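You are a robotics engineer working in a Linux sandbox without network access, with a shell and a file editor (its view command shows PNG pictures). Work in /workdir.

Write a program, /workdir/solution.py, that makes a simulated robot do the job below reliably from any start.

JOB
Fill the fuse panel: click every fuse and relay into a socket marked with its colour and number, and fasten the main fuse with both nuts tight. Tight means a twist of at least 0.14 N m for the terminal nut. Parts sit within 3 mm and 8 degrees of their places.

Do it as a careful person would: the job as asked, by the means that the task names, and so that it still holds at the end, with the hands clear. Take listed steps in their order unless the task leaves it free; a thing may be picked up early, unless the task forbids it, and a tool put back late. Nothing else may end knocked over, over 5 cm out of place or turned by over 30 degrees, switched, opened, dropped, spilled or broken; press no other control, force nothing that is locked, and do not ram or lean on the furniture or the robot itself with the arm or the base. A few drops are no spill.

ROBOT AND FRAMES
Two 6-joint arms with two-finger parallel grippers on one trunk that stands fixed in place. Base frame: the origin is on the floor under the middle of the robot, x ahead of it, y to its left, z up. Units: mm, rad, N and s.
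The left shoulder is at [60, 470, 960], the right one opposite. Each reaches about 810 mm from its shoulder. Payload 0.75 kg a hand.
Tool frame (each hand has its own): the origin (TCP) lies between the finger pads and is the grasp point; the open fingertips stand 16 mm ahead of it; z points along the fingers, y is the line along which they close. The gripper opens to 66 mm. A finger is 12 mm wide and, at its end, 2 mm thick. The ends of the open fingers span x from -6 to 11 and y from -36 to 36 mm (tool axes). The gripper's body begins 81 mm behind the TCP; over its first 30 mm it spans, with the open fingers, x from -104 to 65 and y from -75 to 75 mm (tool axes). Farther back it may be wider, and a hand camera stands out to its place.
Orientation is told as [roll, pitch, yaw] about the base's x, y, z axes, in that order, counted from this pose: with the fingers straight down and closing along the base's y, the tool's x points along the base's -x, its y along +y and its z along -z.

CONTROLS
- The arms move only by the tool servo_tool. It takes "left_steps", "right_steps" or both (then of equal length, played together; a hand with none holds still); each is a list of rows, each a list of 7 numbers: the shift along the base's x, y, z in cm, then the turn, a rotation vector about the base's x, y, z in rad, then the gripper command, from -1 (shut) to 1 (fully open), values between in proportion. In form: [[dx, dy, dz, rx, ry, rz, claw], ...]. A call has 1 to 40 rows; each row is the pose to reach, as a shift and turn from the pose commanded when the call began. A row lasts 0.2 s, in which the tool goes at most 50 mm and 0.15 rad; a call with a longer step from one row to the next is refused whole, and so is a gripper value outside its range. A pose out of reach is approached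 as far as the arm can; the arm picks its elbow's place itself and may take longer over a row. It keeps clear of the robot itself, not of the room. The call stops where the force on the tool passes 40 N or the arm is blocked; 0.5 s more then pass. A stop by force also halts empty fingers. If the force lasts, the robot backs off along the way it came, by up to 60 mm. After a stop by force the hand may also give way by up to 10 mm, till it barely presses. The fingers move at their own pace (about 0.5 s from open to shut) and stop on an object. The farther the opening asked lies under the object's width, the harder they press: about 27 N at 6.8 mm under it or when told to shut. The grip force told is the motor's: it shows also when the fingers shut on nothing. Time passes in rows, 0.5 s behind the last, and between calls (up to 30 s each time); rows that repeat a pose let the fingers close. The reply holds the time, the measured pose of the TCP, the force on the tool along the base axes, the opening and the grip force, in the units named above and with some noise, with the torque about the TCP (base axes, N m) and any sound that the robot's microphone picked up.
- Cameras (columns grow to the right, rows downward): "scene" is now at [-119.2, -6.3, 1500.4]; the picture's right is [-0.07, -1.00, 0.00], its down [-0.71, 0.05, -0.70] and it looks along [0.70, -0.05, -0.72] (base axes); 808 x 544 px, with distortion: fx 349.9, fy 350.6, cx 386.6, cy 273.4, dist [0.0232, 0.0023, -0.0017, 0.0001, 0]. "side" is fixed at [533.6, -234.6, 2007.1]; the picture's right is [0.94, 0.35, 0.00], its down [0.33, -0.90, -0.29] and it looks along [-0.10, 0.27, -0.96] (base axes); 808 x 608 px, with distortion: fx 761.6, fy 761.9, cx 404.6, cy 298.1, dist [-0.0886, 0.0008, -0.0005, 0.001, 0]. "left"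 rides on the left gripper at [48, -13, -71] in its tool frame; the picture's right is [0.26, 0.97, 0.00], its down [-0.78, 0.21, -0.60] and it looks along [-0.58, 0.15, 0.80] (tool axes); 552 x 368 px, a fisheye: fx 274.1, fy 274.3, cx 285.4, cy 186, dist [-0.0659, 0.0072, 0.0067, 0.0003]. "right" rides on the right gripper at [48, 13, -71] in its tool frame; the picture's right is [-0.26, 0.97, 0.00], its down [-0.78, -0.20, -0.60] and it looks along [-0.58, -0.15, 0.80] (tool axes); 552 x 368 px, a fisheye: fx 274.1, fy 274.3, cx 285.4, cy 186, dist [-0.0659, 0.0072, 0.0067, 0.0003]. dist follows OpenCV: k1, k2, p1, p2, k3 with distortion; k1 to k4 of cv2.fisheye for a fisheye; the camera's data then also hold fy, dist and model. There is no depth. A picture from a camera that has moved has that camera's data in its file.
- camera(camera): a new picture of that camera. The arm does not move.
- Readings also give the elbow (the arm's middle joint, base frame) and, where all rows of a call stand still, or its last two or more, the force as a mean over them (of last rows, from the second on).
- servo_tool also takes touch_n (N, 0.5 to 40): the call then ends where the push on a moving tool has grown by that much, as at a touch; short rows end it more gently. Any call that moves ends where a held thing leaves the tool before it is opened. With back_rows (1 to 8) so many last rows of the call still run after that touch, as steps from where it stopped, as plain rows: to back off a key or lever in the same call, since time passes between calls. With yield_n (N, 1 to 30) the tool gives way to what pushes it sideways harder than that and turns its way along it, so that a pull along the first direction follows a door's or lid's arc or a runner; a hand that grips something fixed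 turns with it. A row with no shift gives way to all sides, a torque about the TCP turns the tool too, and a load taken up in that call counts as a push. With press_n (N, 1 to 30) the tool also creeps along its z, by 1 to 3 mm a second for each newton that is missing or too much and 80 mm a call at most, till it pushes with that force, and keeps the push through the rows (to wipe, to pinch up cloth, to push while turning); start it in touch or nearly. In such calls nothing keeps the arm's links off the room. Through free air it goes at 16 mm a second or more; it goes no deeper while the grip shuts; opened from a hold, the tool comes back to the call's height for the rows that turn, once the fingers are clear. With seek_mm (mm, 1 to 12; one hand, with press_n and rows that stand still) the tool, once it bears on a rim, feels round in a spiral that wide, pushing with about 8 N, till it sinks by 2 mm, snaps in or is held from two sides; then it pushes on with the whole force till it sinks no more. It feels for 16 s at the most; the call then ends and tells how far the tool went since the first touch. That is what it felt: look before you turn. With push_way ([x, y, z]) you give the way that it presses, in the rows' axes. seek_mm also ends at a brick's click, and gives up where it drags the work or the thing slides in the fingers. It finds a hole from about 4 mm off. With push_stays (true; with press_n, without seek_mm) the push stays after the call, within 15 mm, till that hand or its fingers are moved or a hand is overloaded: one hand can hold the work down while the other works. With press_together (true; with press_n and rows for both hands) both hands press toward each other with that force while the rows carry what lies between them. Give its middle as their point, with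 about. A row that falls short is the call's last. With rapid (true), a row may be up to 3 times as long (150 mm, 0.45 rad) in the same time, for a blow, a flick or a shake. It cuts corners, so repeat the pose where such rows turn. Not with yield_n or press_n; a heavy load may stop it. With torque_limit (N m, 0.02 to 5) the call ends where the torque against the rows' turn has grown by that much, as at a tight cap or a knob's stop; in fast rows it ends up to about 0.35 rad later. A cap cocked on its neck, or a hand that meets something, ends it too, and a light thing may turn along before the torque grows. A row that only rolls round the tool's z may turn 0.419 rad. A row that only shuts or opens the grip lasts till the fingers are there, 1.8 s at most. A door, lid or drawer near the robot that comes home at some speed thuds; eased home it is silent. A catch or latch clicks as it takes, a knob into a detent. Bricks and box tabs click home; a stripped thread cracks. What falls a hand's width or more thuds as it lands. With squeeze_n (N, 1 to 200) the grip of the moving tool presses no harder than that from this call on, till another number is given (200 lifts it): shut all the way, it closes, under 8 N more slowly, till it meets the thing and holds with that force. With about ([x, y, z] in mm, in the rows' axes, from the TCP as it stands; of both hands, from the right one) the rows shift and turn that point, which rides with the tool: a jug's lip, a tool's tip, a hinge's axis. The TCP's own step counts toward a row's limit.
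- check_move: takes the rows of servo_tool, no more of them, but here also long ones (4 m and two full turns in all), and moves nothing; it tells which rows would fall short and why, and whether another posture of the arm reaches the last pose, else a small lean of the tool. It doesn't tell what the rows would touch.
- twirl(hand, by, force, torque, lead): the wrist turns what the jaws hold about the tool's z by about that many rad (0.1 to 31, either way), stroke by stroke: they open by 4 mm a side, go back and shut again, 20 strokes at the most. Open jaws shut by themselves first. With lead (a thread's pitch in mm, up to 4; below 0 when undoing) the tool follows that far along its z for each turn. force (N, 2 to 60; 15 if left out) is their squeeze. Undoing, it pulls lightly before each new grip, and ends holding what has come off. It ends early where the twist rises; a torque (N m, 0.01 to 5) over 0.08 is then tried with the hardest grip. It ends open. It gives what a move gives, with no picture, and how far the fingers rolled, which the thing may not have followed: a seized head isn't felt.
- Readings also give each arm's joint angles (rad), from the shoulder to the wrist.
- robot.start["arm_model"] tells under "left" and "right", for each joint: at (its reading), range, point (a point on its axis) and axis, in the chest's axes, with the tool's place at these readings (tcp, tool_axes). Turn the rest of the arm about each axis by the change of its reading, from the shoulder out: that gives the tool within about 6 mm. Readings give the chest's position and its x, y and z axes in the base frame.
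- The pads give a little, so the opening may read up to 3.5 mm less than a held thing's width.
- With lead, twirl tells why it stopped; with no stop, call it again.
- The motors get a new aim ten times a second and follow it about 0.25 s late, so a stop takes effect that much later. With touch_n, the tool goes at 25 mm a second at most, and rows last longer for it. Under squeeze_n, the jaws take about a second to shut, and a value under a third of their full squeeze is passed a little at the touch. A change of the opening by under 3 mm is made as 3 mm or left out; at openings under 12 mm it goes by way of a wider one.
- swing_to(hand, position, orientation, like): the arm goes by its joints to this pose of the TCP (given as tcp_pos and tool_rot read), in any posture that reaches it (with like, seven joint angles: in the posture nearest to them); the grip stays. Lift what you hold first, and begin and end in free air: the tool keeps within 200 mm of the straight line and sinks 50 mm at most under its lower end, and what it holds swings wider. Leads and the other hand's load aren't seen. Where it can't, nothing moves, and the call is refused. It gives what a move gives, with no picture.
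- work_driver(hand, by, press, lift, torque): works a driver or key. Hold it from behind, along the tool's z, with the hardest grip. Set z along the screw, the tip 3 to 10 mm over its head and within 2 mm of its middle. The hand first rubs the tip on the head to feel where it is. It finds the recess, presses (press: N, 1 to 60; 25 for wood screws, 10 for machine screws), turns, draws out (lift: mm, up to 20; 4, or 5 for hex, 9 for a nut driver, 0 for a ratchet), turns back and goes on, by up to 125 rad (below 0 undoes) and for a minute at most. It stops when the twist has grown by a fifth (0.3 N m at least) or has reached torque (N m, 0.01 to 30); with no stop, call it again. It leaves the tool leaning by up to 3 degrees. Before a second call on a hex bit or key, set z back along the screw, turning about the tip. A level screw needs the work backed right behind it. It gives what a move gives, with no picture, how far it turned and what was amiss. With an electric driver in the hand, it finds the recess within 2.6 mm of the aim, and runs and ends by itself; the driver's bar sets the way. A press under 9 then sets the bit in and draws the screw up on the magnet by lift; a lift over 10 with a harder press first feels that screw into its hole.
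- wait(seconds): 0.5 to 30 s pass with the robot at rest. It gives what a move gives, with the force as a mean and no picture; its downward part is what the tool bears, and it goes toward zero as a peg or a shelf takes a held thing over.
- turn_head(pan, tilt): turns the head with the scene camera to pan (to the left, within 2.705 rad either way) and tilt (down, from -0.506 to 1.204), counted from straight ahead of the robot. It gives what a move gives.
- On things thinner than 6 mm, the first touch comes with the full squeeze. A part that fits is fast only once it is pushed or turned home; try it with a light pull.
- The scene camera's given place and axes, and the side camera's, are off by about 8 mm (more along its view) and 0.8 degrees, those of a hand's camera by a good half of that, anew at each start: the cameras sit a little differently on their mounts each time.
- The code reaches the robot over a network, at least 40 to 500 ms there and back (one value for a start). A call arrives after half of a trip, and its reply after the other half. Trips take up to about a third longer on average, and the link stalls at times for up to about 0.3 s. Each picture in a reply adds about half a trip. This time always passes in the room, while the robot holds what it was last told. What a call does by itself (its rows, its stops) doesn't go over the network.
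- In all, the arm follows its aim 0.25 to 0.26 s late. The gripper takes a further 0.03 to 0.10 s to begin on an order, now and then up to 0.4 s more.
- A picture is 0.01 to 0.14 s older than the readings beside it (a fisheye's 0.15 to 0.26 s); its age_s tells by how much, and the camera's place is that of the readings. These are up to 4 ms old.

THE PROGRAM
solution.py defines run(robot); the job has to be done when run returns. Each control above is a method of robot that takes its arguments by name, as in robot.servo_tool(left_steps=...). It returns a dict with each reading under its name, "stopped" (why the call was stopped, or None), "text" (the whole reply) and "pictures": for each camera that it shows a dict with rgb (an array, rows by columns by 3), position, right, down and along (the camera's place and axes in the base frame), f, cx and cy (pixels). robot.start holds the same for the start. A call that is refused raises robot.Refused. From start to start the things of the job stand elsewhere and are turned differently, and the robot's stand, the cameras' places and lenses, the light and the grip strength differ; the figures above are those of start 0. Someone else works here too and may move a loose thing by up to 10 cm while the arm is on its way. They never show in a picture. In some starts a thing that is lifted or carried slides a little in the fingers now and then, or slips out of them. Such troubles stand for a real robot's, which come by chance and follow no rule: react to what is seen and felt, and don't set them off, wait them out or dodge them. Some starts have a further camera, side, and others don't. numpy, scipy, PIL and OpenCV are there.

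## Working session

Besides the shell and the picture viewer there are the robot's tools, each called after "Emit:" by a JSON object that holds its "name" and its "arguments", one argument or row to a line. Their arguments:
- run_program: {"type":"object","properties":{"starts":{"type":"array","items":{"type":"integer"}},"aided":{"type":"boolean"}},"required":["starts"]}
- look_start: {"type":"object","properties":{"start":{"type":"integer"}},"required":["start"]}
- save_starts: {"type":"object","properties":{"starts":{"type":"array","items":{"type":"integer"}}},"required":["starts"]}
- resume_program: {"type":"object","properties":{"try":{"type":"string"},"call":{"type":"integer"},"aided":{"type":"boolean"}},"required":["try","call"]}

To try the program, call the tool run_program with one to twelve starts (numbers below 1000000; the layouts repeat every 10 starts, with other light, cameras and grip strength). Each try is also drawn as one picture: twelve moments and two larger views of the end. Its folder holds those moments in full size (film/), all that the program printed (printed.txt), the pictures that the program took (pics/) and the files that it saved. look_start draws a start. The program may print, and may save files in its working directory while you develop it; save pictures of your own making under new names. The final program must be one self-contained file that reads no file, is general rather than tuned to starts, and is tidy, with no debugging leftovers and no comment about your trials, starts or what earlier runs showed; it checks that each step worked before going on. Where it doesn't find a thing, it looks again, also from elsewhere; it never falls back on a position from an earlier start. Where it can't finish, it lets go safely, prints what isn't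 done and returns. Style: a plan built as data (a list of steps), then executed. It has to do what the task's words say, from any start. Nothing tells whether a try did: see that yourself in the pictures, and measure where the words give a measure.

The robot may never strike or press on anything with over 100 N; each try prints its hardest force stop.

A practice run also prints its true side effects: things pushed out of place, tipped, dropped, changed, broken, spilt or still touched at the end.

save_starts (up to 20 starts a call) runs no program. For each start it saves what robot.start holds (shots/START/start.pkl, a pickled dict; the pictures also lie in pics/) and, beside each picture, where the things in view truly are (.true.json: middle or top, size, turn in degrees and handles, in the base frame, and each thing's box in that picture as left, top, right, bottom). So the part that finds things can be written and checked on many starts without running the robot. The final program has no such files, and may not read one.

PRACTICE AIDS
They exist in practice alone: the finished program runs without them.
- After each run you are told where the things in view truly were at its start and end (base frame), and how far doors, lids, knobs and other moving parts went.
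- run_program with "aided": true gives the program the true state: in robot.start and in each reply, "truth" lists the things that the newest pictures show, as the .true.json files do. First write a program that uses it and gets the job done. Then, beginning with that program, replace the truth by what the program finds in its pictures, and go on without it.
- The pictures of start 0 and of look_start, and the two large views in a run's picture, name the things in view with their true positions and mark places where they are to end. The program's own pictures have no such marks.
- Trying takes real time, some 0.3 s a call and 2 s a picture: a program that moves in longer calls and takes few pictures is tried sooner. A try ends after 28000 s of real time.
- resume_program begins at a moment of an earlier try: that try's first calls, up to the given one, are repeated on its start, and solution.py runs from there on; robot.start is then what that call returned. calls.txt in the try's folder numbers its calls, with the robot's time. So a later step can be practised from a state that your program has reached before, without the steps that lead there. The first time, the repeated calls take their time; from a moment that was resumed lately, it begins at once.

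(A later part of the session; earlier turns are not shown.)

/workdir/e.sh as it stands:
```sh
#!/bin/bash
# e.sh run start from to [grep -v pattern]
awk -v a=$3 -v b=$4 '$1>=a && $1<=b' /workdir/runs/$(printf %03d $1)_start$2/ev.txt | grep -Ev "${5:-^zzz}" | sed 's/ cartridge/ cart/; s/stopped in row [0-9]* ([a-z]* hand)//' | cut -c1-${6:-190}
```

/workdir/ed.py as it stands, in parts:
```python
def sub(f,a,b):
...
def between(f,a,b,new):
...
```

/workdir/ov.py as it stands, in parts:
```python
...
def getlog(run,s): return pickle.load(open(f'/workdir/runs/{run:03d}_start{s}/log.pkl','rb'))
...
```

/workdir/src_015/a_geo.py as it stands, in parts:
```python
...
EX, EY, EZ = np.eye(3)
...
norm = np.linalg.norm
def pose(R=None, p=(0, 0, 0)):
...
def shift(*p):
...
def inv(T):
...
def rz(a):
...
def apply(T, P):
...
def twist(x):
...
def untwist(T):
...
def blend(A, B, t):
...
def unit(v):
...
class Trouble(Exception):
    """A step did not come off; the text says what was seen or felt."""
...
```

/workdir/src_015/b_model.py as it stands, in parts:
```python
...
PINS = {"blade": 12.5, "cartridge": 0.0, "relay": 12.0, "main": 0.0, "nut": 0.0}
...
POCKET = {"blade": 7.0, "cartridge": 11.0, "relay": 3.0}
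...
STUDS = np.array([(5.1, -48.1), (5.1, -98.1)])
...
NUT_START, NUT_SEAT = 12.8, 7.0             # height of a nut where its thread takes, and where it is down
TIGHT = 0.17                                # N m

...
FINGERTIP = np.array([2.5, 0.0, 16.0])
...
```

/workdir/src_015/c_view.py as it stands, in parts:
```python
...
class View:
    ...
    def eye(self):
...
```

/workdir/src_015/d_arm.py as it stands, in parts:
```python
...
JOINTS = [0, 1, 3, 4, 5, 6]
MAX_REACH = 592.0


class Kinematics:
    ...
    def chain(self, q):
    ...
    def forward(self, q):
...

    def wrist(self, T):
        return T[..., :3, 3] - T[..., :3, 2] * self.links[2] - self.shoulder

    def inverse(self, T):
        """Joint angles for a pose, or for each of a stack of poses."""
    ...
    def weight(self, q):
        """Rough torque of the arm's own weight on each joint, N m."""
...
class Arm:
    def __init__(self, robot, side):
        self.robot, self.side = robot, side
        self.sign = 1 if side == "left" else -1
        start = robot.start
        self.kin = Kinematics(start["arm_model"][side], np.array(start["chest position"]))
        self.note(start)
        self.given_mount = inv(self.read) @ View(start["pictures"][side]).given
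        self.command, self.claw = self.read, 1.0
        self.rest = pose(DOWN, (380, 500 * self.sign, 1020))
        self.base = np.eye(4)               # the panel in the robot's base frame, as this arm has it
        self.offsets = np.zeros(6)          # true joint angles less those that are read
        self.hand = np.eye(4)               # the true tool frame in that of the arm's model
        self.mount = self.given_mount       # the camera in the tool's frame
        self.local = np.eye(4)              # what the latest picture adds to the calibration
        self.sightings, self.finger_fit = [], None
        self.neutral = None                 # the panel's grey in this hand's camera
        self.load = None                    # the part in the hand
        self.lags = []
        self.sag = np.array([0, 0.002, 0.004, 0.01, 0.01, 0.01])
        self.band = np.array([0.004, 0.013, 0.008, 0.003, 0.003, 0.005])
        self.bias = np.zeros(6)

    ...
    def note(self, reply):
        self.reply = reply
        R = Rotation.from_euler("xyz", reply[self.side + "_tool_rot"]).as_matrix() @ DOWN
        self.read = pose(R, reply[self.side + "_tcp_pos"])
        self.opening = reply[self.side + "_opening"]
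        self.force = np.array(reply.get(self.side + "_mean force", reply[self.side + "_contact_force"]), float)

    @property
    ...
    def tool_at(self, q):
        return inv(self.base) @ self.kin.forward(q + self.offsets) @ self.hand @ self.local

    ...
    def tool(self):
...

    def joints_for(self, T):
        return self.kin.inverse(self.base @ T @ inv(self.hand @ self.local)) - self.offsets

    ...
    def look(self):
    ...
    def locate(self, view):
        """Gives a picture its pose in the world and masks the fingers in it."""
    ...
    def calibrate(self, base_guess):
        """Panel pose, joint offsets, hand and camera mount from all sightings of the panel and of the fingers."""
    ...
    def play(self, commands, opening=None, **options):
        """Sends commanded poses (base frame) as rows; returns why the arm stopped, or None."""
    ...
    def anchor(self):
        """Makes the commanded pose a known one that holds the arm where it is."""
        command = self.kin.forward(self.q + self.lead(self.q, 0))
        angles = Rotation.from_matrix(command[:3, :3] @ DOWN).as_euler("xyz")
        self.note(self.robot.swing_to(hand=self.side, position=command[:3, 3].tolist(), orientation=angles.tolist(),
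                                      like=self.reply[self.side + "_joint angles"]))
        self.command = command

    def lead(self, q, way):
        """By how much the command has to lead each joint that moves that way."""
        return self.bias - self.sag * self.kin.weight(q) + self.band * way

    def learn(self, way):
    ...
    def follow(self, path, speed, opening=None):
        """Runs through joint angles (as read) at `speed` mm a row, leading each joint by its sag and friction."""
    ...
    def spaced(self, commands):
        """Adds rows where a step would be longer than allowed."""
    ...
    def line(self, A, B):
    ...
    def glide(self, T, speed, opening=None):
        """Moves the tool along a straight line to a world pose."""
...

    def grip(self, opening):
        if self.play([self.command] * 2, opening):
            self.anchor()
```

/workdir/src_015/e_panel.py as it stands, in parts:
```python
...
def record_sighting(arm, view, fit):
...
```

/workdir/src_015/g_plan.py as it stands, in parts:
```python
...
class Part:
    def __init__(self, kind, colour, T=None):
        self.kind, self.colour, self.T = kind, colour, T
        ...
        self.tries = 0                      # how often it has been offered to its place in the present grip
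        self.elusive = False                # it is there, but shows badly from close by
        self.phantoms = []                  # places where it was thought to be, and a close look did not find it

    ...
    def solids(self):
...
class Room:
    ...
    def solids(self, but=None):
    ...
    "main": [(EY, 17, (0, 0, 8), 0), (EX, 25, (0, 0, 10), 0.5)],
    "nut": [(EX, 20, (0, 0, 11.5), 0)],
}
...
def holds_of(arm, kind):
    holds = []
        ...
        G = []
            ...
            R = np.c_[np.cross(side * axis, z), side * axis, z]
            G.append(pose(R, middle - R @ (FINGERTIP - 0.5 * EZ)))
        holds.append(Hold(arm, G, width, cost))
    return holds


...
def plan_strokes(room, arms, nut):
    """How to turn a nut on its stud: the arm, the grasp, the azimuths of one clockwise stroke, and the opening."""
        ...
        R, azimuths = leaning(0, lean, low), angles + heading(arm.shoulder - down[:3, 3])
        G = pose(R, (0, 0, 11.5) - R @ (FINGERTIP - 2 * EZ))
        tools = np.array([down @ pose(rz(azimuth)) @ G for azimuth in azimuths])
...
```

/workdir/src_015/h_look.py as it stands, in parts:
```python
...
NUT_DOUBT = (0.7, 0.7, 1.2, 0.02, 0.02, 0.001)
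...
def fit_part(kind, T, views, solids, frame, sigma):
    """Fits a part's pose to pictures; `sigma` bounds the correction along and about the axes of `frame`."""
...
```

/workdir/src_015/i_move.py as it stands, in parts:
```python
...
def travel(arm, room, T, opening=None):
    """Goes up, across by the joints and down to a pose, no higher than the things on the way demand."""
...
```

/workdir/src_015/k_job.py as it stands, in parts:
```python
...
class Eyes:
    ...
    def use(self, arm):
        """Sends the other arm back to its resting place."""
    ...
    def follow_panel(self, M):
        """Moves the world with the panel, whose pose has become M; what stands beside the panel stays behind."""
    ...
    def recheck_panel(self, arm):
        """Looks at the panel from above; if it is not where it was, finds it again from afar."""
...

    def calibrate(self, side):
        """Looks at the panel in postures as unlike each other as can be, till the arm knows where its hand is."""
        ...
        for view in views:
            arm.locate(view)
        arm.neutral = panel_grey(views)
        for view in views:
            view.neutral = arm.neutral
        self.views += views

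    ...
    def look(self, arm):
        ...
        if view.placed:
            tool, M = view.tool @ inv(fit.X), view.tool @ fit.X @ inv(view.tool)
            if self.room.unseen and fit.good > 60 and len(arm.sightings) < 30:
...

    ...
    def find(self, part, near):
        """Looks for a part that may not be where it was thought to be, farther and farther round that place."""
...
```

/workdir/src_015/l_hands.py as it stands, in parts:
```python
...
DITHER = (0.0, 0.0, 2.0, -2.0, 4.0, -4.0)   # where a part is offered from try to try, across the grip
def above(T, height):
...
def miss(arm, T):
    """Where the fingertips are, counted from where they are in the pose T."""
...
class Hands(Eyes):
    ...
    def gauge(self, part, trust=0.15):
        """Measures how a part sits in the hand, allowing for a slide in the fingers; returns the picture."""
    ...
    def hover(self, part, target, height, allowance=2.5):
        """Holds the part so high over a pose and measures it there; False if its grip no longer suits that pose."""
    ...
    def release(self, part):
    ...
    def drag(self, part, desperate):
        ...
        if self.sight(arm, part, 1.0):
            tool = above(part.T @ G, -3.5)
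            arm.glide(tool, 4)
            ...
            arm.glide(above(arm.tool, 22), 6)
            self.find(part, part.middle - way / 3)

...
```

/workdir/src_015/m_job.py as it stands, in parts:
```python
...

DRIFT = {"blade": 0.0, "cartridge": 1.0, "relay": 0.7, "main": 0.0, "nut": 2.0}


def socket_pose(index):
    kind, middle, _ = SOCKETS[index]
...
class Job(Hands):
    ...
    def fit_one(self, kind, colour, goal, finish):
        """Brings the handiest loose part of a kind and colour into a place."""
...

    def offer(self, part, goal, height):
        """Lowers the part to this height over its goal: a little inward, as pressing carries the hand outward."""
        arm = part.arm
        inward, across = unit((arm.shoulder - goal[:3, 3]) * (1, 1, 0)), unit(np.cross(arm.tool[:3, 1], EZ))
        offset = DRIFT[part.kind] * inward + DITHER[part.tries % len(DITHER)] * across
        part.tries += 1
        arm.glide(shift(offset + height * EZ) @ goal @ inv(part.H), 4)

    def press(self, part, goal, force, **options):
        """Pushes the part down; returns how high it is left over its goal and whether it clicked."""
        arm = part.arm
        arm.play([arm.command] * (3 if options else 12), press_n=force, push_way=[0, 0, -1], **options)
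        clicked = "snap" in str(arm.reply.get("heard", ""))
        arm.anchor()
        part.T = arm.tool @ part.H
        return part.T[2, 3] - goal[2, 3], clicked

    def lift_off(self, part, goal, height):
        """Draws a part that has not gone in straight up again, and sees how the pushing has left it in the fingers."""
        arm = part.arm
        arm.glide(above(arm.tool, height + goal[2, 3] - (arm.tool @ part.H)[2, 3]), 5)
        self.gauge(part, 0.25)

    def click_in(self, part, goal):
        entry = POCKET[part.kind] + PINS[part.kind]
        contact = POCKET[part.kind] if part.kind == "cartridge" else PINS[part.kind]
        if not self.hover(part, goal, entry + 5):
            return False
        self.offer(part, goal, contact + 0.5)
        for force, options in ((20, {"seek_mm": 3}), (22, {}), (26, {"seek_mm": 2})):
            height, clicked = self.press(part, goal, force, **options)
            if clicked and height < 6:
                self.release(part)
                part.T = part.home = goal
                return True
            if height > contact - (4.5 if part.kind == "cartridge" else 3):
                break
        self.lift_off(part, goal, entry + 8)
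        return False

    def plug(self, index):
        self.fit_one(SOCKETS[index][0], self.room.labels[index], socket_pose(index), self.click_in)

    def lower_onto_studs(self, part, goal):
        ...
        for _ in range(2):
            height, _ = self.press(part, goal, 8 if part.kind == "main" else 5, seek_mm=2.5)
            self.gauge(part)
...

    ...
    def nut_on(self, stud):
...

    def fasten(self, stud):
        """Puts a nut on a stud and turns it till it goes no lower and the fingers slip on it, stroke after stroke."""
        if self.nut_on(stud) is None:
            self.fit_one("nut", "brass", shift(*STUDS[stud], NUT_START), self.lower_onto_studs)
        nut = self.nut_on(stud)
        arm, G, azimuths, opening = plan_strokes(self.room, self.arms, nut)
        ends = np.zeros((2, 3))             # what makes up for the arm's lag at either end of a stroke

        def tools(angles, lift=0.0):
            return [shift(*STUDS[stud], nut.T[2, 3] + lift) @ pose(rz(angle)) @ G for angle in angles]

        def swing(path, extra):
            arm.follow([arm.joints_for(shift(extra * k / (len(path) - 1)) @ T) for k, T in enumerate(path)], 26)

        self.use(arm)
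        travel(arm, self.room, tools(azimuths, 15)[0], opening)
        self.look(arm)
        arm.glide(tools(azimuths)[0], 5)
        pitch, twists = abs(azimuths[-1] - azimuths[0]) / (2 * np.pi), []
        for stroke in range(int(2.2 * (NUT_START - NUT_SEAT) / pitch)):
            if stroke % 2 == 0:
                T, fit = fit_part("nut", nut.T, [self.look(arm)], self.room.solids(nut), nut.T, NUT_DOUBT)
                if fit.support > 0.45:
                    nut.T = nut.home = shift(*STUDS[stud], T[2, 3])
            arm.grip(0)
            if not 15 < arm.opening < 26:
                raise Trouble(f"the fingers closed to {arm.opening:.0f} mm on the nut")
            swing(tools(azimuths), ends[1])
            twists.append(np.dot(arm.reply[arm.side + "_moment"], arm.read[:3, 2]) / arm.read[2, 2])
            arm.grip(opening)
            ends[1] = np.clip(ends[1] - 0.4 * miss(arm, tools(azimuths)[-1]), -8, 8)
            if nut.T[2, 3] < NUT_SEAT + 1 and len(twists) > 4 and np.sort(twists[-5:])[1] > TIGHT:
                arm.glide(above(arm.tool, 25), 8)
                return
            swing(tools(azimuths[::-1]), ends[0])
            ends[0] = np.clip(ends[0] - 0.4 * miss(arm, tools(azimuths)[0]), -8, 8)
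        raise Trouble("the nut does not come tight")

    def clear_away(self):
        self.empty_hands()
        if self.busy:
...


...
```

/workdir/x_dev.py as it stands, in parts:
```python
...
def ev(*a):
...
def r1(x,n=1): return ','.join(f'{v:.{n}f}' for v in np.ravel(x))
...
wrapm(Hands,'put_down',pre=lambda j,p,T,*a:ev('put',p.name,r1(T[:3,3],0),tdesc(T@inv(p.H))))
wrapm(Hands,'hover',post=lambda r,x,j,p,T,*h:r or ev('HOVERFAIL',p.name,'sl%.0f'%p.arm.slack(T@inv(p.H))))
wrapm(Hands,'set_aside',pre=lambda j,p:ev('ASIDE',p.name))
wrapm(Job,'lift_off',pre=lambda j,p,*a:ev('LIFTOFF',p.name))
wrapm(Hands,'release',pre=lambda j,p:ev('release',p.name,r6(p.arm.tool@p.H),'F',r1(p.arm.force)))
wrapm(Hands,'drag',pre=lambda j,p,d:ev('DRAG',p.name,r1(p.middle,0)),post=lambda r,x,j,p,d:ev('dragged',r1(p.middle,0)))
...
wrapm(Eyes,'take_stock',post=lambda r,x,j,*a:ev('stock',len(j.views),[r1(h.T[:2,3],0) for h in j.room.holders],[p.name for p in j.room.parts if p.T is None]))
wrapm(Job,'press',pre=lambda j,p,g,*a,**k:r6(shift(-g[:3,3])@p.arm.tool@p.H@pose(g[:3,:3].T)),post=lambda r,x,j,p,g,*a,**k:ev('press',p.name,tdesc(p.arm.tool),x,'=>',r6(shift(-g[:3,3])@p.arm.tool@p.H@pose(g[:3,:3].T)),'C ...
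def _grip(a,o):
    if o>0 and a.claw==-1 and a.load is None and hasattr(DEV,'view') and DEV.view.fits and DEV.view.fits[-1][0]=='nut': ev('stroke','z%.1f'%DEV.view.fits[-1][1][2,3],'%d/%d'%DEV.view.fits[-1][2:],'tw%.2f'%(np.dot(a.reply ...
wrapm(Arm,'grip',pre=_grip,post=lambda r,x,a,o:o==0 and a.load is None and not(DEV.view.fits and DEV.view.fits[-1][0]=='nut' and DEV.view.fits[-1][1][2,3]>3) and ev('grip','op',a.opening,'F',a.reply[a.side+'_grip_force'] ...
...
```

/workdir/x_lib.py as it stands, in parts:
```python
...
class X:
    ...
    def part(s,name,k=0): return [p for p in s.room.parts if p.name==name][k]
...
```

```bash
cd /workdir && python - <<'E'
import glob,re
for f in sorted(glob.glob('/workdir/runs/015_start*/ev.txt')):
    out=None
    for l in open(f):
        w=l.split()
        if len(w)<3: continue
        if w[2]=='strokes': out=[f[18:25],' '.join(w[3:])]; Z=[];TW=[]
        elif w[2]=='stroke' and out: Z.append(w[3][1:]); TW.append(round(100*float(w[5][2:])))
        elif w[2] in('probe','STEP','FAILED') and out: print(*out,'\n  z',' '.join(Z[::2]),'\n  tw',*TW); out=None
E
```

```text
start30 left lean39l az-0 11 31 
  z 12.7 12.3 12.2 12.0 11.7 11.3 11.0 10.6 10.4 10.0 9.7 9.5 9.1 8.9 8.5 8.2 7.8 7.6 7.2 
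  tw 22 3 2 3 16 7 2 9 12 10 17 5 16 3 11 2 5 15 0 11 11 26 31 9 15 19 4 13 8 15 16 12 5 8 20 28 33 34
start30 right lean43l az-0 13 31 
  z 12.6 12.4 12.0 11.6 11.2 10.9 10.5 10.1 9.8 9.2 8.9 8.5 8.2 7.8 7.3 7.1 6.8 6.7 6.8 6.8 6.8 6.7 6.7 6.7 
  tw -4 -11 -4 -13 -4 -8 -6 -4 -3 -7 -4 1 -9 -9 -10 -6 5 -4 -2 -6 -2 -7 2 4 12 -1 1 4 0 -4 -2 21 11 21 19 16 13 17 11 20 18 9 14 18 17 16 21 10
start30 right lean43l az-0 14 31 
  z 6.9 
  tw -4
start30 right lean43l az-0 13 31 
  z 5.5 
  tw -1
start34 left lean23l az-0 13 31 
  z 13.0 12.6 12.2 11.9 11.5 10.9 10.7 10.1 9.9 9.7 9.0 8.8 8.6 8.1 7.7 7.5 7.0 6.9 
  tw 9 7 9 11 11 11 11 9 19 12 14 14 11 9 16 10 3 13 18 8 12 6 17 8 11 7 14 16 15 8 8 30 43 36 33
start35 left lean39l az-0 11 31 
  z 12.5 12.1 12.0 11.6 11.2 11.0 10.8 10.3 10.0 9.8 9.3 9.1 8.9 8.6 8.5 8.0 7.6 7.5 7.2 6.7 
  tw 21 4 7 5 5 8 14 1 9 16 12 7 21 22 20 0 16 8 12 5 24 2 15 1 4 10 22 13 25 2 4 -1 5 0 20 14 20 19 34
start35 right lean43l az-0 13 31 
  z 12.7 12.2 11.9 11.6 11.2 10.7 10.3 10.0 9.5 9.2 8.9 8.4 8.0 7.8 7.4 7.2 6.6 6.7 
  tw -3 -4 -1 -5 -7 -1 8 -5 -2 -13 -4 -4 -10 -4 0 -15 -4 2 -4 -7 0 0 -9 -14 2 -7 -4 -3 -4 -14 -13 12 19 25 30 26
start37 left lean23l az-0 13 31 
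  z 12.6 12.3 12.0 11.8 11.2 10.7 10.8 10.2 9.8 9.5 9.0 8.5 8.4 7.9 7.5 7.1 6.6 6.8 6.6 
  tw 8 16 8 17 13 15 15 6 14 16 10 18 18 14 10 14 18 10 7 7 20 19 17 9 19 14 13 10 15 12 12 21 14 11 29 38 39 35
start37 left lean27l az-0 11 31 
  z 12.5 12.3 12.0 11.8 11.3 11.1 10.6 10.3 9.8 9.5 9.2 8.8 8.5 8.2 7.8 7.7 7.1 6.8 6.6 6.4 6.4 
  tw 12 17 13 15 17 19 7 13 9 13 11 5 10 4 20 9 7 26 9 11 10 10 14 9 9 9 6 9 17 9 15 7 10 9 11 6 14 34 165 90 64
start38 left lean23l az-0 13 31 
  z 12.9 12.8 12.3 12.0 11.8 11.4 10.8 10.2 9.9 9.6 9.3 8.9 8.4 8.1 7.7 7.4 6.8 6.8 6.8 6.4 6.6 
  tw 1 1 4 9 5 4 3 1 7 6 0 0 12 0 2 10 0 2 8 0 -2 2 6 2 -1 -2 -2 6 1 1 -1 11 11 18 11 17 16 27 21 25 19
start38 left lean27l az-0 11 31 
  z 12.2 11.8 11.6 11.3 11.0 10.8 10.6 10.4 9.7 9.6 9.0 8.8 8.4 7.9 7.6 7.3 6.9 6.4 6.3 6.1 
  tw 3 21 18 17 19 2 16 13 12 10 5 9 21 8 20 11 17 19 5 6 13 13 13 7 13 13 20 19 10 10 5 18 6 5 15 7 17 18 68 66
```

```bash
cd /workdir && ./e.sh 15 37 1255 1290 'zzz' 120;  ./e.sh 15 38 1205 1226 'zzz' 120; ./e.sh 15 38 925 984 'zzz' 120; python t54.py 15 37 1268 1290
```

```text
1256 3132 stroke z7.1 57/76 tw0.09 op 18.9 -1.3,-109.9,17.9 F -14,3,-0
1261 3140 stroke z6.8 57/74 tw0.11 op 18.9 -1.6,-109.3,17.8 F -14,3,-1
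1265 3149 stroke z6.8 57/74 tw0.06 op 18.5 -2.0,-110.1,17.4 F -14,4,1
1270 3158 stroke z6.6 58/76 tw0.14 op 18.5 -1.2,-108.9,18.1 F -13,3,1
1274 3166 stroke z6.6 58/76 tw0.34 op 18.2 0.4,-106.7,17.1 F -16,6,0
1279 3175 stroke z6.4 51/74 tw1.65 op 18.2 0.8,-105.2,17.3 F -17,6,2
1283 3183 stroke z6.4 51/74 tw0.90 op 18.5 -0.2,-106.3,16.7 F -16,5,2
1288 3192 stroke z6.4 52/76 tw0.64 op 18.5 -0.4,-107.1,16.3 F -16,7,3
1205 2796 stroke z6.4 41/69 tw0.07 op 18.9 1.9,-103.8,16.3 F -13,5,0
1210 2805 stroke z6.3 42/65 tw0.17 op 18.9 2.4,-103.7,16.4 F -14,5,-0
1214 2813 stroke z6.3 42/65 tw0.18 op 18.5 2.6,-103.2,16.9 F -14,4,0
1219 2822 stroke z6.1 40/52 tw0.68 op 18.5 3.9,-100.8,16.2 F -15,6,0
1223 2830 stroke z6.1 40/52 tw0.66 op 18.5 3.7,-100.7,16.0 F -14,5,-0
926 2240 stroke z7.7 45/73 tw0.01 op 18.5 6.2,-47.8,17.7 F -10,9,-0
930 2249 stroke z7.7 45/73 tw0.01 op 18.5 6.0,-47.4,17.3 F -9,9,0
935 2259 stroke z7.4 48/73 tw-0.01 op 18.9 6.3,-47.4,17.1 F -11,10,1
939 2268 stroke z7.4 48/73 tw0.11 op 18.9 5.9,-47.7,17.6 F -10,10,-0
944 2279 stroke z6.8 46/73 tw0.11 op 18.5 6.0,-49.4,17.3 F -9,9,-1
948 2288 stroke z6.8 46/73 tw0.18 op 18.5 6.1,-49.0,17.2 F -9,9,0
953 2298 stroke z6.8 50/71 tw0.11 op 18.5 5.2,-49.4,17.2 F -8,8,-0
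957 2307 stroke z6.8 50/71 tw0.17 op 18.9 4.9,-49.5,16.9 F -9,8,-0
962 2317 stroke z6.8 48/73 tw0.16 op 18.9 5.7,-49.7,16.9 F -9,9,0
966 2327 stroke z6.8 48/73 tw0.27 op 18.9 6.0,-48.7,16.7 F -8,7,1
971 2336 stroke z6.4 47/72 tw0.21 op 18.9 5.9,-49.0,16.9 F -9,8,-0
975 2346 stroke z6.4 47/72 tw0.25 op 18.9 5.9,-49.4,16.6 F -8,7,0
980 2356 stroke z6.6 46/73 tw0.19 op 18.9 6.2,-48.7,16.9 F -8,6,0
1272 shut 470.2,34.4,846.1 y-1.06 | fwd 470.2,37.1,845.2 y-2.08 F-13,3,1 | open 472.9,42.0,843.1 y-2.07 | back 469.0,34.1,844.6 y-1.06
1276 shut 470.4,34.1,845.4 y-1.06 | fwd 471.7,39.3,844.4 y-2.06 F-16,6,0 | open 474.9,37.1,845.7 y-2.08 | back 468.9,33.5,845.2 y-1.06
1281 shut 469.7,34.5,845.3 y-1.06 | fwd 471.7,40.7,844.8 y-2.02 F-17,6,2 | open 473.2,42.5,845.9 y-2.07 | back 469.6,34.3,844.9 y-1.06
1285 shut 469.7,34.7,844.8 y-1.06 | fwd 471.0,39.9,844.1 y-2.05 F-16,5,2 | open 473.2,38.0,845.7 y-2.08 | back 468.6,34.5,844.2 y-1.06
1290 shut 469.6,34.2,845.2 y-1.06 | fwd 470.9,39.5,843.7 y-2.06 F-16,7,3 | open 473.0,37.9,845.5 y-2.07 | back 488.5,52.5,867.4 y-2.03
```

```bash
cd /workdir && cat ed.py && grep -n "local" src/*.py | grep -v "solid.local\|self.local(\|def local" && python - <<'E'
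from ed import *
sub('src/d_arm.py','''MAX_REACH = 592.0
''','''MAX_REACH = 592.0
SOFTNESS = np.array([0.006, 0.005, 0.004, 0.017, 0.017, 0.055])     # how the joints give, rad per N m
''')
sub('src/d_arm.py','''    def wrist(self, T):''','''    def levers(self, q):
        """How the fingertips move with each joint, m per rad."""
        T, axes, points = self.chain(q)
        return np.cross(axes, apply(T, FINGERTIP) - points).T / 1000

    def wrist(self, T):''')
sub('src/d_arm.py','''        self.sign = 1 if side == "left" else -1
''','''        self.sign = 1 if side == "left" else -1
        self.clicked = False                # a click has been heard since this was last cleared
''')
sub('src/d_arm.py','''        self.local = np.eye(4)              # what the latest picture adds to the calibration
''','''        self.local = np.eye(4)              # what the latest picture adds to the calibration, in the world
''')
sub('src/d_arm.py','''        self.lags = []
''','''        self.bearing = 0.0                  # the force with which the fingertips are to push down
        self.lags = []
''')
sub('src/d_arm.py','''        self.force = np.array(reply.get(self.side + "_mean force", reply[self.side + "_contact_force"]), float)
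''','''        self.clicked |= "snap" in str(reply.get("heard", ""))
''')
sub('src/d_arm.py','return inv(self.base) @ self.kin.forward(q + self.offsets) @ self.hand @ self.local','return self.local @ inv(self.base) @ self.kin.forward(q + self.offsets) @ self.hand')
sub('src/d_arm.py','self.kin.inverse(self.base @ T @ inv(self.hand @ self.local))','self.kin.inverse(self.base @ inv(self.local) @ T @ inv(self.hand))')
sub('src/d_arm.py','''        command = self.kin.forward(self.q + self.lead(self.q, 0))
''','''        self.bearing = 0.0
        command = self.kin.forward(self.q + self.lead(self.q, 0))
''')
sub('src/d_arm.py','''        return self.bias - self.sag * self.kin.weight(q) + self.band * way
''','''        return self.bias - self.sag * self.kin.weight(q) + self.band * way - self.bearing * SOFTNESS * self.kin.levers(q)[2]
''')
sub('src/d_arm.py','''    def grip(self, opening):''','''    def bear_down(self, T, force):
        """Aims at a pose, and as far beyond it as the joints give when the fingertips push straight down."""
        q, self.bearing = self.joints_for(T), force
        start, end = self.kin.inverse(self.command), q + self.lead(q, -np.tanh(20 * self.kin.levers(q)[2]))
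        shares = np.minimum(1, np.arange(1, force / 3 + 5) / (force / 3 + 2))
        if self.play(self.spaced([self.kin.forward(start + share * (end - start)) for share in shares])):
            self.anchor()

    def seek(self, force, width):
        """Feels for a hole and pushes into it, the command going askew just as the joints give."""
        levers = self.kin.levers(self.q)
        way = -unit(levers @ (SOFTNESS * levers[2]))
        self.play([self.command] * 3, press_n=float(-force * way[2]), push_way=way.tolist(), seek_mm=width)
        self.anchor()

    def grip(self, opening):''')
between('src/k_job.py','''            tool, M = view.tool @ inv(fit.X)''','''            arm.locate(view)
        return view

    def scan''','''            tool = view.tool @ inv(fit.X)
            local = tool @ inv(view.tool) @ arm.local
            if self.room.unseen and fit.good > 60 and len(arm.sightings) < 30:
                record_sighting(arm, view, fit)
                arm.calibrate(self.panel_guess)
            elif fit.good > 60 and norm((inv(local) @ tool - tool)[:2, 3]) > (3 if fit.good > 150 else 6):
                self.follow_panel(inv(local))
            arm.local = tool @ inv(arm.tool_at(view.q)) @ arm.local
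''')
E
sed -n '/def look/,/def scan/p' src/k_job.py; grep -n "\.force" src/*.py x_dev.py | cut -c1-80
```

```text
def sub(f,a,b):
    f='/workdir/'+(f if '/' in f or f.endswith('.py') else 'src/'+f+'.py'); s=open(f).read(); assert s.count(a)==1,(f,s.count(a),a); open(f,'w').write(s.replace(a,b))
def between(f,a,b,new):
    f='/workdir/'+(f if '/' in f or f.endswith('.py') else 'src/'+f+'.py'); s=open(f).read(); assert s.count(a)==1,(f,s.count(a),a); i=s.index(a); j=len(s) if b is None else s.index(b,i+1); open(f,'w').write(s[:i]+new+s[j:])
src/d_arm.py:80:        self.local = np.eye(4)              # what the latest picture adds to the calibration
src/d_arm.py:107:        return inv(self.base) @ self.kin.forward(q + self.offsets) @ self.hand @ self.local
src/d_arm.py:114:        return self.kin.inverse(self.base @ T @ inv(self.hand @ self.local)) - self.offsets
src/d_arm.py:144:        self.local, one = np.eye(4), np.eye(6)
src/i_move.py:15:    arm.local, load = np.eye(4), arm.load
src/k_job.py:122:            arm.local = arm.local @ inv(arm.tool_at(view.q)) @ tool
    def look(self, arm):
        """Takes a picture and sets it, and the hand's pose, right by the panel if that shows."""
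        view = arm.look()
        if arm.load:
            arm.load.T = view.tool @ arm.load.H
        solids = self.room.solids()[2:]
        fit = fit_panel(arm, view, [1.5] * 3 + [0.006] * 3, solids)
        if fit.seen > 35 and fit.support < 0.6:
            wide = fit_panel(arm, view, [6] * 3 + [0.03] * 3, solids, wide=True)
            fit = wide if wide.good > 1.3 * fit.good else fit
        view.placed = fit.good > 30 and fit.support > (0.55 if fit.good > 60 else 0.85)
        view.misplaced = fit.seen > 150 and fit.support < 0.35
        if view.placed:
            tool = view.tool @ inv(fit.X)
            local = tool @ inv(view.tool) @ arm.local
            if self.room.unseen and fit.good > 60 and len(arm.sightings) < 30:
                record_sighting(arm, view, fit)
                arm.calibrate(self.panel_guess)
            elif fit.good > 60 and norm((inv(local) @ tool - tool)[:2, 3]) > (3 if fit.good > 150 else 6):
                self.follow_panel(inv(local))
            arm.local = tool @ inv(arm.tool_at(view.q)) @ arm.local
            arm.locate(view)
        return view

    def scan(self, arm, P, times=2, distance=190.0):
x_dev.py:63:wrapm(Hands,'release',pre=lambda j,p:ev('release',p.name,r6(p.arm.to
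x_dev.py:76:    if o>0 and a.claw==-1 and a.load is None and hasattr(DEV,'view')
```

```bash
cd /workdir && python - <<'E'
from ed import *
sub('src/m_job.py','''DRIFT = {"blade": 0.0, "cartridge": 1.0, "relay": 0.7, "main": 0.0, "nut": 2.0}


''','')
between('src/m_job.py','    def offer(self','    def plug(self','''    def offer(self, part, goal, height):
        """Lowers the part to this height over its goal; a little to either side, if that has failed before."""
        arm = part.arm
        offset = DITHER[part.tries % len(DITHER)] * unit(np.cross(arm.tool[:3, 1], EZ))
        part.tries, arm.clicked = part.tries + 1, False
        arm.glide(shift(offset + height * EZ) @ goal @ inv(part.H), 4)

    def press(self, part, goal, force, seek=None):
        """Pushes the part down, feeling for the hole or else holding it upright; returns its height over the goal."""
        arm = part.arm
        if seek:
            arm.seek(force, seek)
        else:
            arm.bear_down(shift((part.T - goal)[:3, 3] * (1, 1, 0)) @ goal @ inv(part.H), force)
        arm.anchor()
        part.T = arm.tool @ part.H
        return part.T[2, 3] - goal[2, 3]

    def lift_off(self, part, goal, height):
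        """Draws a part that has not gone in straight up again, and sees how the pushing has left it in the fingers."""
        arm = part.arm
        arm.glide(above(arm.tool, height + goal[2, 3] - (arm.tool @ part.H)[2, 3]), 5)
        self.gauge(part, 0.25)

    def click_in(self, part, goal):
        entry = POCKET[part.kind] + PINS[part.kind]
        contact = POCKET[part.kind] if part.kind == "cartridge" else PINS[part.kind]
        if not self.hover(part, goal, entry + 5):
            return False
        self.offer(part, goal, contact - 1)
        for force, seek in ((20, 3), (26, None), (32, None)):
            height = self.press(part, goal, force, seek)
            if part.arm.clicked and height < 6:
                self.release(part)
                part.T = part.home = goal
                return True
            if height > contact - 4.5:
                break
        self.lift_off(part, goal, entry + 8)
        return False

''')
sub('src/m_job.py','height, _ = self.press(part, goal, 8 if part.kind == "main" else 5, seek_mm=2.5)','height = self.press(part, goal, 8 if part.kind == "main" else 5, 2.5)')
sub('src/d_arm.py','''seek_mm=width)
        self.anchor()
''','''seek_mm=width)
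''')
between('src/m_job.py','    def fasten(self','    def clear_away','''    def fasten(self, stud):
        if self.nut_on(stud) is None:
            self.fit_one("nut", "brass", shift(*STUDS[stud], NUT_START), self.lower_onto_studs)
        self.tighten(self.nut_on(stud))

    def tighten(self, nut):
        """Turns a nut on its stud till it goes no lower and the fingers slip on it, stroke after stroke."""
        arm, G, azimuths, opening = plan_strokes(self.room, self.arms, nut)
        shares = np.linspace(0, 1, len(azimuths))

        def tools():
            return [shift(nut.T[:3, 3]) @ pose(rz(azimuth)) @ G for azimuth in azimuths]

        def swing(end):
            path = []
            for share, T in zip(shares, tools()[::2 * end - 1]):
                arm.local = blend(bases[1 - end], bases[end], share) @ arm.base
                path.append(arm.joints_for(shift(share * leads[end]) @ T))
            arm.follow(path, 26)

        def settle(end, look):
            if look:
                view = self.look(arm)
                if view.misplaced or (end == 0 and not view.placed):
                    raise Trouble("the panel has moved under the hand")
                bases[end] = arm.local @ inv(arm.base)
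                T, fit = fit_part("nut", nut.T, [view], self.room.solids(nut), nut.T, NUT_DOUBT)
                if end == 0 and fit.support > 0.45:
                    nut.T = nut.home = shift(*nut.T[:2, 3], T[2, 3])
            leads[end] = np.clip(leads[end] - 0.4 * miss(arm, tools()[-end]), -7, 7)

        self.approach(arm, above(tools()[0], 15), opening)
        arm.glide(tools()[0], 5)
        # For either end of a stroke: the robot's base as the picture there has it, and what makes up for the arm's lag.
        bases, leads = [arm.local @ inv(arm.base)] * 2, np.zeros((2, 3))
        seated, pitch = 0, abs(azimuths[-1] - azimuths[0]) / (2 * np.pi)
        for stroke in range(int(2.2 * (NUT_START - NUT_SEAT) / pitch)):
            settle(0, stroke % 2 == 0)
            arm.grip(0)
            if not 15 < arm.opening < 26:
                raise Trouble(f"the fingers closed to {arm.opening:.0f} mm on the nut")
            swing(1)
            nut.twists.append(np.dot(arm.reply[arm.side + "_moment"], arm.read[:3, 2]) / arm.read[2, 2])
            arm.grip(opening)
            seated += nut.T[2, 3] < NUT_SEAT + 0.6
            if seated > 5 and np.median(nut.twists[-5:]) - np.median(nut.twists[:15]) > TIGHT:
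                return arm.glide(above(arm.tool, 25), 8)
            if seated > 20:
                break
            settle(1, stroke % 2 == 0)
            swing(0)
        raise Trouble("the nut does not come tight")

''')
sub('src/b_model.py','TIGHT = 0.17  ','TIGHT = 0.16  ')
sub('src/g_plan.py','''        self.elusive = False ''','''        self.twists = []                    # for a nut, the torque read at the end of each stroke
        self.elusive = False ''')
sub('src/k_job.py','''    def calibrate(self, side):''','''    def approach(self, arm, T, opening):
        """Goes to a pose over the panel, and makes sure that the panel is where it is thought to be."""
        self.use(arm)
        for _ in range(2):
            travel(arm, self.room, T, opening)
            if self.look(arm).placed:
                return
            self.recheck_panel(arm)
        raise Trouble("the panel is not to be made out from close by")

    def calibrate(self, side):''')
# deeper grip for the round nut
sub('src/g_plan.py','G.append(pose(R, middle - R @ (FINGERTIP - 0.5 * EZ)))','G.append(pose(R, middle - R @ (FINGERTIP - (2.5 if kind == "nut" else 0.5) * EZ)))')
sub('src/g_plan.py','"nut": [(EX, 20, (0, 0, 11.5), 0)]','"nut": [(EX, 20, (0, 0, 12), 0)]')
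sub('src/g_plan.py','G = pose(R, (0, 0, 11.5) - R @ (FINGERTIP - 2 * EZ))','G = pose(R, (0, 0, 12.5) - R @ (FINGERTIP - 2 * EZ))')
between('src/l_hands.py','''            tool = above(part.T @ G, -3.5)''','''            self.find(part, part.middle - way / 3)''','''            tool = part.T @ G
            arm.glide(above(tool, -1), 4)
            arm.bear_down(tool, 4)
            if miss(arm, tool)[2] > -4:
                arm.follow(arm.line(tool, shift(way) @ tool), 6)
            arm.anchor()
            part.T = shift((arm.tool - tool)[:3, 3] * (1, 1, 0)) @ part.T
            arm.glide(above(arm.tool, 22), 6)
''')
s=open('x_dev.py').read()
s=s.replace(",'F',r1(p.arm.force)))","))").replace("'F',r1(a.force,0))","'F',r1(a.reply[a.side+'_contact_force'],0))")
s=s.replace("'CLICK' if r[1] else '','' if k else 'plain'","'CLICK' if p.arm.clicked else '','' if len(a)>1 and a[1] else 'plain'")
s=s.replace("post=lambda r,x,j,p,T,*h:r or","post=lambda r,x,j,p,T,*h:r or")
open('x_dev.py','w').write(s)
E
cat mk.sh k.py; grep -n "press" x_dev.py | cut -c1-100; cat t31.py | head -50
```

```text
#!/bin/bash
# usage: mk.sh files... -> solution.py
cat "$@" | grep -v '^from \(geo\|kin\|base\) import' > /workdir/solution.py
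T_MAX=4200; PROBE=[(.08,False),(.14,True),(.18,True),(.22,True),(.27,True),(.33,True)]
3:np.set_printoptions(suppress=True,linewidth=220)
13:            if r.get('stopped') and 'press_n' not in k: ev('STOP',r['stopped'])
74:wrapm(Job,'press',pre=lambda j,p,g,*a,**k:r6(shift(-g[:3,3])@p.arm.tool@p.H@pose(g[:3,:3].T)),pos
120:        import resource; print(resource.getrusage(0).ru_maxrss//1024,'MB',len(DEV.done),'steps',
# executor flow with fake robot and mocked vision
from t20 import *
from fake import Fake
import dev,os
s=int(sys.argv[1]); D,S,room=full(s); os.makedirs('/tmp/fk',exist_ok=True); os.chdir('/tmp/fk')
G=dev.__dict__
class F2(Fake):
    Refused=ValueError
    def servo_tool(s,**k):
        r=Fake.servo_tool(s,**k)
        for a in job.arms:
            if a.side+'_steps' in k and a.claw==-1: r[a.side+'_opening']=s.st[a.side+'_opening']=(a.load.width if a.load else W[0])-1.2; r[a.side+'_moment']=[0,0,.3]
            if 'press_n' in k and a.load:
                g=GOAL[0]@inv(a.load.H); s.T[a.side]=a.kin.forward(a.joints_for(g)); r=s.rep(); r['heard']='snap'
        return r
    def swing_to(s,**k): return s.rep()
W=[20];GOAL=[None]
G['fit_part']=lambda kind,T,*a,**k:((shift(0,0,-.4)@T if kind=='nut' and T[2,3]>7 and len(a)>3 and a[3] is NUT_DOUBT else T),Fit(np.eye(4),np.eye(6),100,100))
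G['fit_held']=lambda p,v,*a:(v.tool@p.H,Fit(np.eye(4),np.eye(6),100,100)); G['upside_down']=lambda *a:False
G['fit_panel']=lambda *a,**k:Fit(np.eye(4),np.eye(6),300,300)
Arm.lead=lambda s,q,w:0*q; Arm.learn=lambda s,w:None
_p=Hands.pick
def pk(j,p,l): W[0]=l.width; _p(j,p,l); W[0]=20
Hands.pick=pk
_q=Job.press
def pr(j,p,g,*a,**k): GOAL[0]=g; return _q(j,p,g,*a,**k)
Job.press=pr
Eyes.find=lambda j,p,n:None
exec(compile(open('/workdir/x_dev.py').read(),'x_dev','exec'),G)
rb=F2(s); G['DEV'].robot=G['Rec'](rb); job=Job(G['DEV'].robot); job.room=room; job.panel_guess=D['Tp']
for a in job.arms:
    st=D['arms'][a.side]
    for k in('base','offsets','hand','mount'): setattr(a,k,getattr(st,k))
G['DEV'].done=[st[0] for _,stage in PLAN[:4] for st in stage]
def mk(r):
    job.robot=r
    for a in job.arms: a.robot=r
    return job
G['Job']=mk; G['checkpoint']=lambda j:None
G['run'](rb)
```

```bash
cd /workdir && python - <<'E'
from ov import *
for s in (30,34,35,37,38):
    L=getlog(15,s); ev=[l.split() for l in open(f'runs/015_start{s}/ev.txt')]
    a=[int(e[0]) for e in ev if len(e)>2 and e[2]=='strokes']
    for n in a[:2]:
        print(s,[(m['pf'][0],m['pf'][1]) for m in L['V'] if n<m['n']<n+150][::3])
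E
python - <<'E'
from ed import *
between('src/m_job.py','''                view = self.look(arm)
                if view.misplaced''','''            leads[end] = np.clip''','''                view = self.look(arm)
                bases[end] = arm.local @ inv(arm.base) if view.placed else bases[0]
                T, fit = fit_part("nut", nut.T, [view], self.room.solids(nut), nut.T, NUT_DOUBT)
                if fit.support > 0.45 and view.placed:
                    nut.T = nut.home = shift(*nut.T[:2, 3], (nut.T[2, 3] + 3 * T[2, 3]) / 4)
                elif fit.support <= 0.45 and not view.placed:
                    raise Trouble("the panel has moved under the hand")
''')
E
echo "T_MAX=4200" > k.py; ./mk.sh src/*.py x_dev.py k.py; cat dev.py | head -20; timeout 300 python t31.py 0 2>&1 | tail -5
```

```text
30 [(89, 91), (75, 76), (72, 73), (76, 76), (76, 78), (70, 73)]
30 [(143, 146), (95, 97), (90, 90), (91, 92), (85, 85), (85, 89)]
34 [(114, 117), (115, 115), (115, 116), (110, 111), (113, 115), (113, 115)]
35 [(80, 81), (88, 88), (85, 85), (84, 85), (78, 80), (79, 81)]
35 [(127, 128), (89, 92), (93, 94), (82, 83), (73, 74), (71, 71)]
37 [(135, 138), (136, 136), (132, 132), (133, 134), (132, 133), (130, 131)]
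37 [(59, 59), (60, 60), (59, 60), (63, 63), (62, 63), (63, 63)]
38 [(125, 127), (130, 133), (130, 134), (127, 129), (127, 132), (125, 130)]
38 [(54, 55), (59, 60), (59, 60), (57, 59), (58, 60), (59, 61)]
import pickle, json, glob, sys, time
for _f in sorted(glob.glob('/workdir/src/[a-y]_*.py')): exec(compile(open(_f).read(),_f,'exec'))
np.set_printoptions(suppress=True,linewidth=180)
def save(n,im): cv2.imwrite(f'/workdir/v/{n}.png',np.ascontiguousarray(np.clip(np.nan_to_num(im),0,255).astype(np.uint8)[...,::-1] if im.ndim==3 else im))
def grid(ims,n):
    ims=[np.clip(np.nan_to_num(i),0,255).astype(np.uint8) for i in ims]; h=max(i.shape[0] for i in ims); w=max(i.shape[1] for i in ims)
    ims=[np.pad(i,((0,h-i.shape[0]),(0,w-i.shape[1]),(0,0))) for i in ims]
    while len(ims)%n: ims.append(ims[0]*0)
    return np.vstack([np.hstack(ims[i:i+n]) for i in range(0,len(ims),n)])
def start(s): return pickle.load(open(f'/workdir/shots/{s}/start.pkl','rb'))
def loadpic(path):
    p=json.load(open(path+'.json')); p['rgb']=cv2.imread(path+'.png')[...,::-1].copy(); return p
class FakeRobot:
    def __init__(s,n): s.start=start(n)
def fat(d):
    v=View.__new__(View); v.__dict__.update(d); v.raw=v.__dict__.pop("rgb")
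    r,c=np.indices(v.rgb.shape[:2]); v.bare=np.hypot(c-v.c[0],r-v.c[1])>.99*v.f[0] if v.fisheye else np.zeros(r.shape,bool); v.hidden=v.bare.copy(); v.likeness={}; return v
def loadarm(s,h,state):
    a=Arm(FakeRobot(s if s<20 else s%10),h); a.__dict__.update(state); return a
def load(run,s):
Not done: fasten nut 1 (there is no room to turn the nut).
Not done: fasten nut 2 (the fingers cannot get at the brass nut).
522 MB 24 steps 1380 s 44 real {'press': 19, 'DRAG': 5, 'FIND': 2, 'rebase': 7, 'BACKOFF': 6, 'FAILED': 6, 'TROUBLE': 5}
```

```bash
cd /workdir && grep -v "gauge\|track" /tmp/fk/ev.txt | grep -n "rebase\|nut\|main" | cut -c1-170 | head -30
```

```text
169:510 919 STEP put the main fuse on its studs
170:510 919 pick black main left 25 -41,216,-3 lean39h az-125 sl85 -> 5,-73,3 lean39h az180 last
173:524 941 press black main lean39h az180 -0.0,-0.0,14.0 -0.0,-0.0,0.0 => -0.0,-0.0,0.0 -0.0,-0.0,0.0 CLICK  F 0,1,0 
174:525 941 release black main 5.1,-73.1,3.0 -0.0,0.0,90.0
175:527 945 STEP fasten nut 1
176:527 945 pick brass nut right 20 81,-258,-0 lean39h az175 sl56 -> 5,-48,13 lean39h az-120 last
179:543 979 press brass nut lean39h az-120 0.0,0.0,6.2 -0.0,-0.0,0.0 => 0.0,-0.0,0.0 -0.0,-0.0,0.0 CLICK  F -0,0,0 
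180:544 979 release brass nut 5.1,-48.1,12.8 -0.0,0.0,150.0
208:681 1221 rebase 3.9,-3.5,2.8 -0.0,-0.0,-0.0
210:685 1227 rebase 7.0,-6.6,7.6 0.0,0.0,-0.3
212:691 1240 rebase 15.1,-21.6,16.6 0.0,0.0,-1.0
214:695 1246 rebase 25.4,-52.9,28.8 0.0,0.0,-3.0
216:701 1262 rebase -117.6,-999.0,-230.0 0.2,0.0,-8.5
218:706 1281 rebase 585082.8,65667919.7,15391380.6 -0.4,0.0,0.9
220:716 1331 rebase -333124228574160960.0,-53506294871774320.0,-149775209663546400.0 -9.5,20.6,-105.9
223:725 1373 FAILED fasten nut 1 Non-positive determinant (left-handed or null coordinate frame) in rotation matrix 0: [[ 1.14096116e+13 -1.84492752e+13 -1.65518705e+13]
226:725 1373 STEP fasten nut 2
227:725 1373 DRAG brass nut 17,-119,-1
229:725 1373 TROUBLE the fingers cannot get at the brass nut
231:726 1373 FAILED fasten nut 2 the fingers cannot get at the brass nut
232:726 1373 STEP fasten nut 1
233:726 1373 TROUBLE there is no room to turn the nut
235:727 1373 FAILED fasten nut 1 there is no room to turn the nut
236:727 1373 STEP fasten nut 2
237:727 1373 DRAG brass nut 17,-119,-1
239:727 1373 TROUBLE the fingers cannot get at the brass nut
241:728 1373 FAILED fasten nut 2 the fingers cannot get at the brass nut
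242:728 1373 STEP fasten nut 1
243:728 1373 TROUBLE there is no room to turn the nut
245:729 1373 FAILED fasten nut 1 there is no room to turn the nut
```

```bash
cd /workdir && python - <<'E'
from ed import *
sub('src/k_job.py','''            tool = view.tool @ inv(fit.X)
            local = tool @ inv(view.tool) @ arm.local
''','''            tool = twist(untwist(view.tool @ inv(fit.X)))
            arm.place(view.q, tool)
''')
sub('src/k_job.py','''norm((inv(local) @ tool - tool)[:2, 3]) > (3 if fit.good > 150 else 6):
                self.follow_panel(inv(local))
            arm.local = tool @ inv(arm.tool_at(view.q)) @ arm.local
''','''norm((inv(arm.local) @ tool - tool)[:2, 3]) > (3 if fit.good > 150 else 6):
                self.follow_panel(inv(arm.local))
            arm.place(view.q, tool)
''')
sub('src/d_arm.py','''    def joints_for(self, T):''','''    def place(self, q, tool):
        """Takes in where a picture shows the tool to be at these joint angles."""
        self.local = np.eye(4)
        self.local = tool @ inv(self.tool_at(q))

    def joints_for(self, T):''')
s=open('t31.py').read().replace("r[a.side+'_moment']=[0,0,.3]","r[a.side+'_moment']=[0,0,.3*any(p.kind=='nut' and p.home is not None and p.T[2,3]<7.3 and len(p.twists)>15 for p in job.room.parts)]")
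s=s.replace("if kind=='nut' and T[2,3]>7 and","if kind=='nut' and T[2,3]>7 and")
open('t31.py','w').write(s)
E
grep -n "def record_sighting" -A12 src/*.py; timeout 300 python t31.py 0 2>&1 | tail -5
```

```text
src/e_panel.py:55:def record_sighting(arm, view, fit):
src/e_panel.py-56-    camera = view.tool @ inv(fit.X) @ arm.mount
src/e_panel.py-57-    arm.sightings.append((view.q, camera, root_of(fit.information, [0.3] * 3 + [0.0015] * 3)))
src/e_panel.py-58-
src/e_panel.py-59-
src/e_panel.py-60-def fit_fingers(arm, views):
src/e_panel.py-61-    """Finds the camera's place on the gripper from the fingers' outline, in pictures with changing background."""
src/e_panel.py-62-    sights = []
src/e_panel.py-63-    for opening in sorted({round(view.opening / 10) for view in views}):
src/e_panel.py-64-        group = [view for view in views if round(view.opening / 10) == opening]
src/e_panel.py-65-        mean = np.mean([view.rgb.mean(2) for view in group], 0)
src/e_panel.py-66-        image = -cv2.GaussianBlur(np.sqrt(mean + 8), (0, 0), 0.6)
src/e_panel.py-67-        sights.append((group[0], image, inv(arm.given_mount), finger_edges(np.mean([view.opening for view in group]))))
Not done: fasten nut 2 (the nut does not come tight).
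522 MB 25 steps 1944 s 55 real {'press': 20, 'DRAG': 2, 'FIND': 2, 'TROUBLE': 3, 'BACKOFF': 3, 'FAILED': 3}
```

```bash
cd /workdir && ./mk.sh src/*.py x_dev.py k.py
```

```text
(no output)
```

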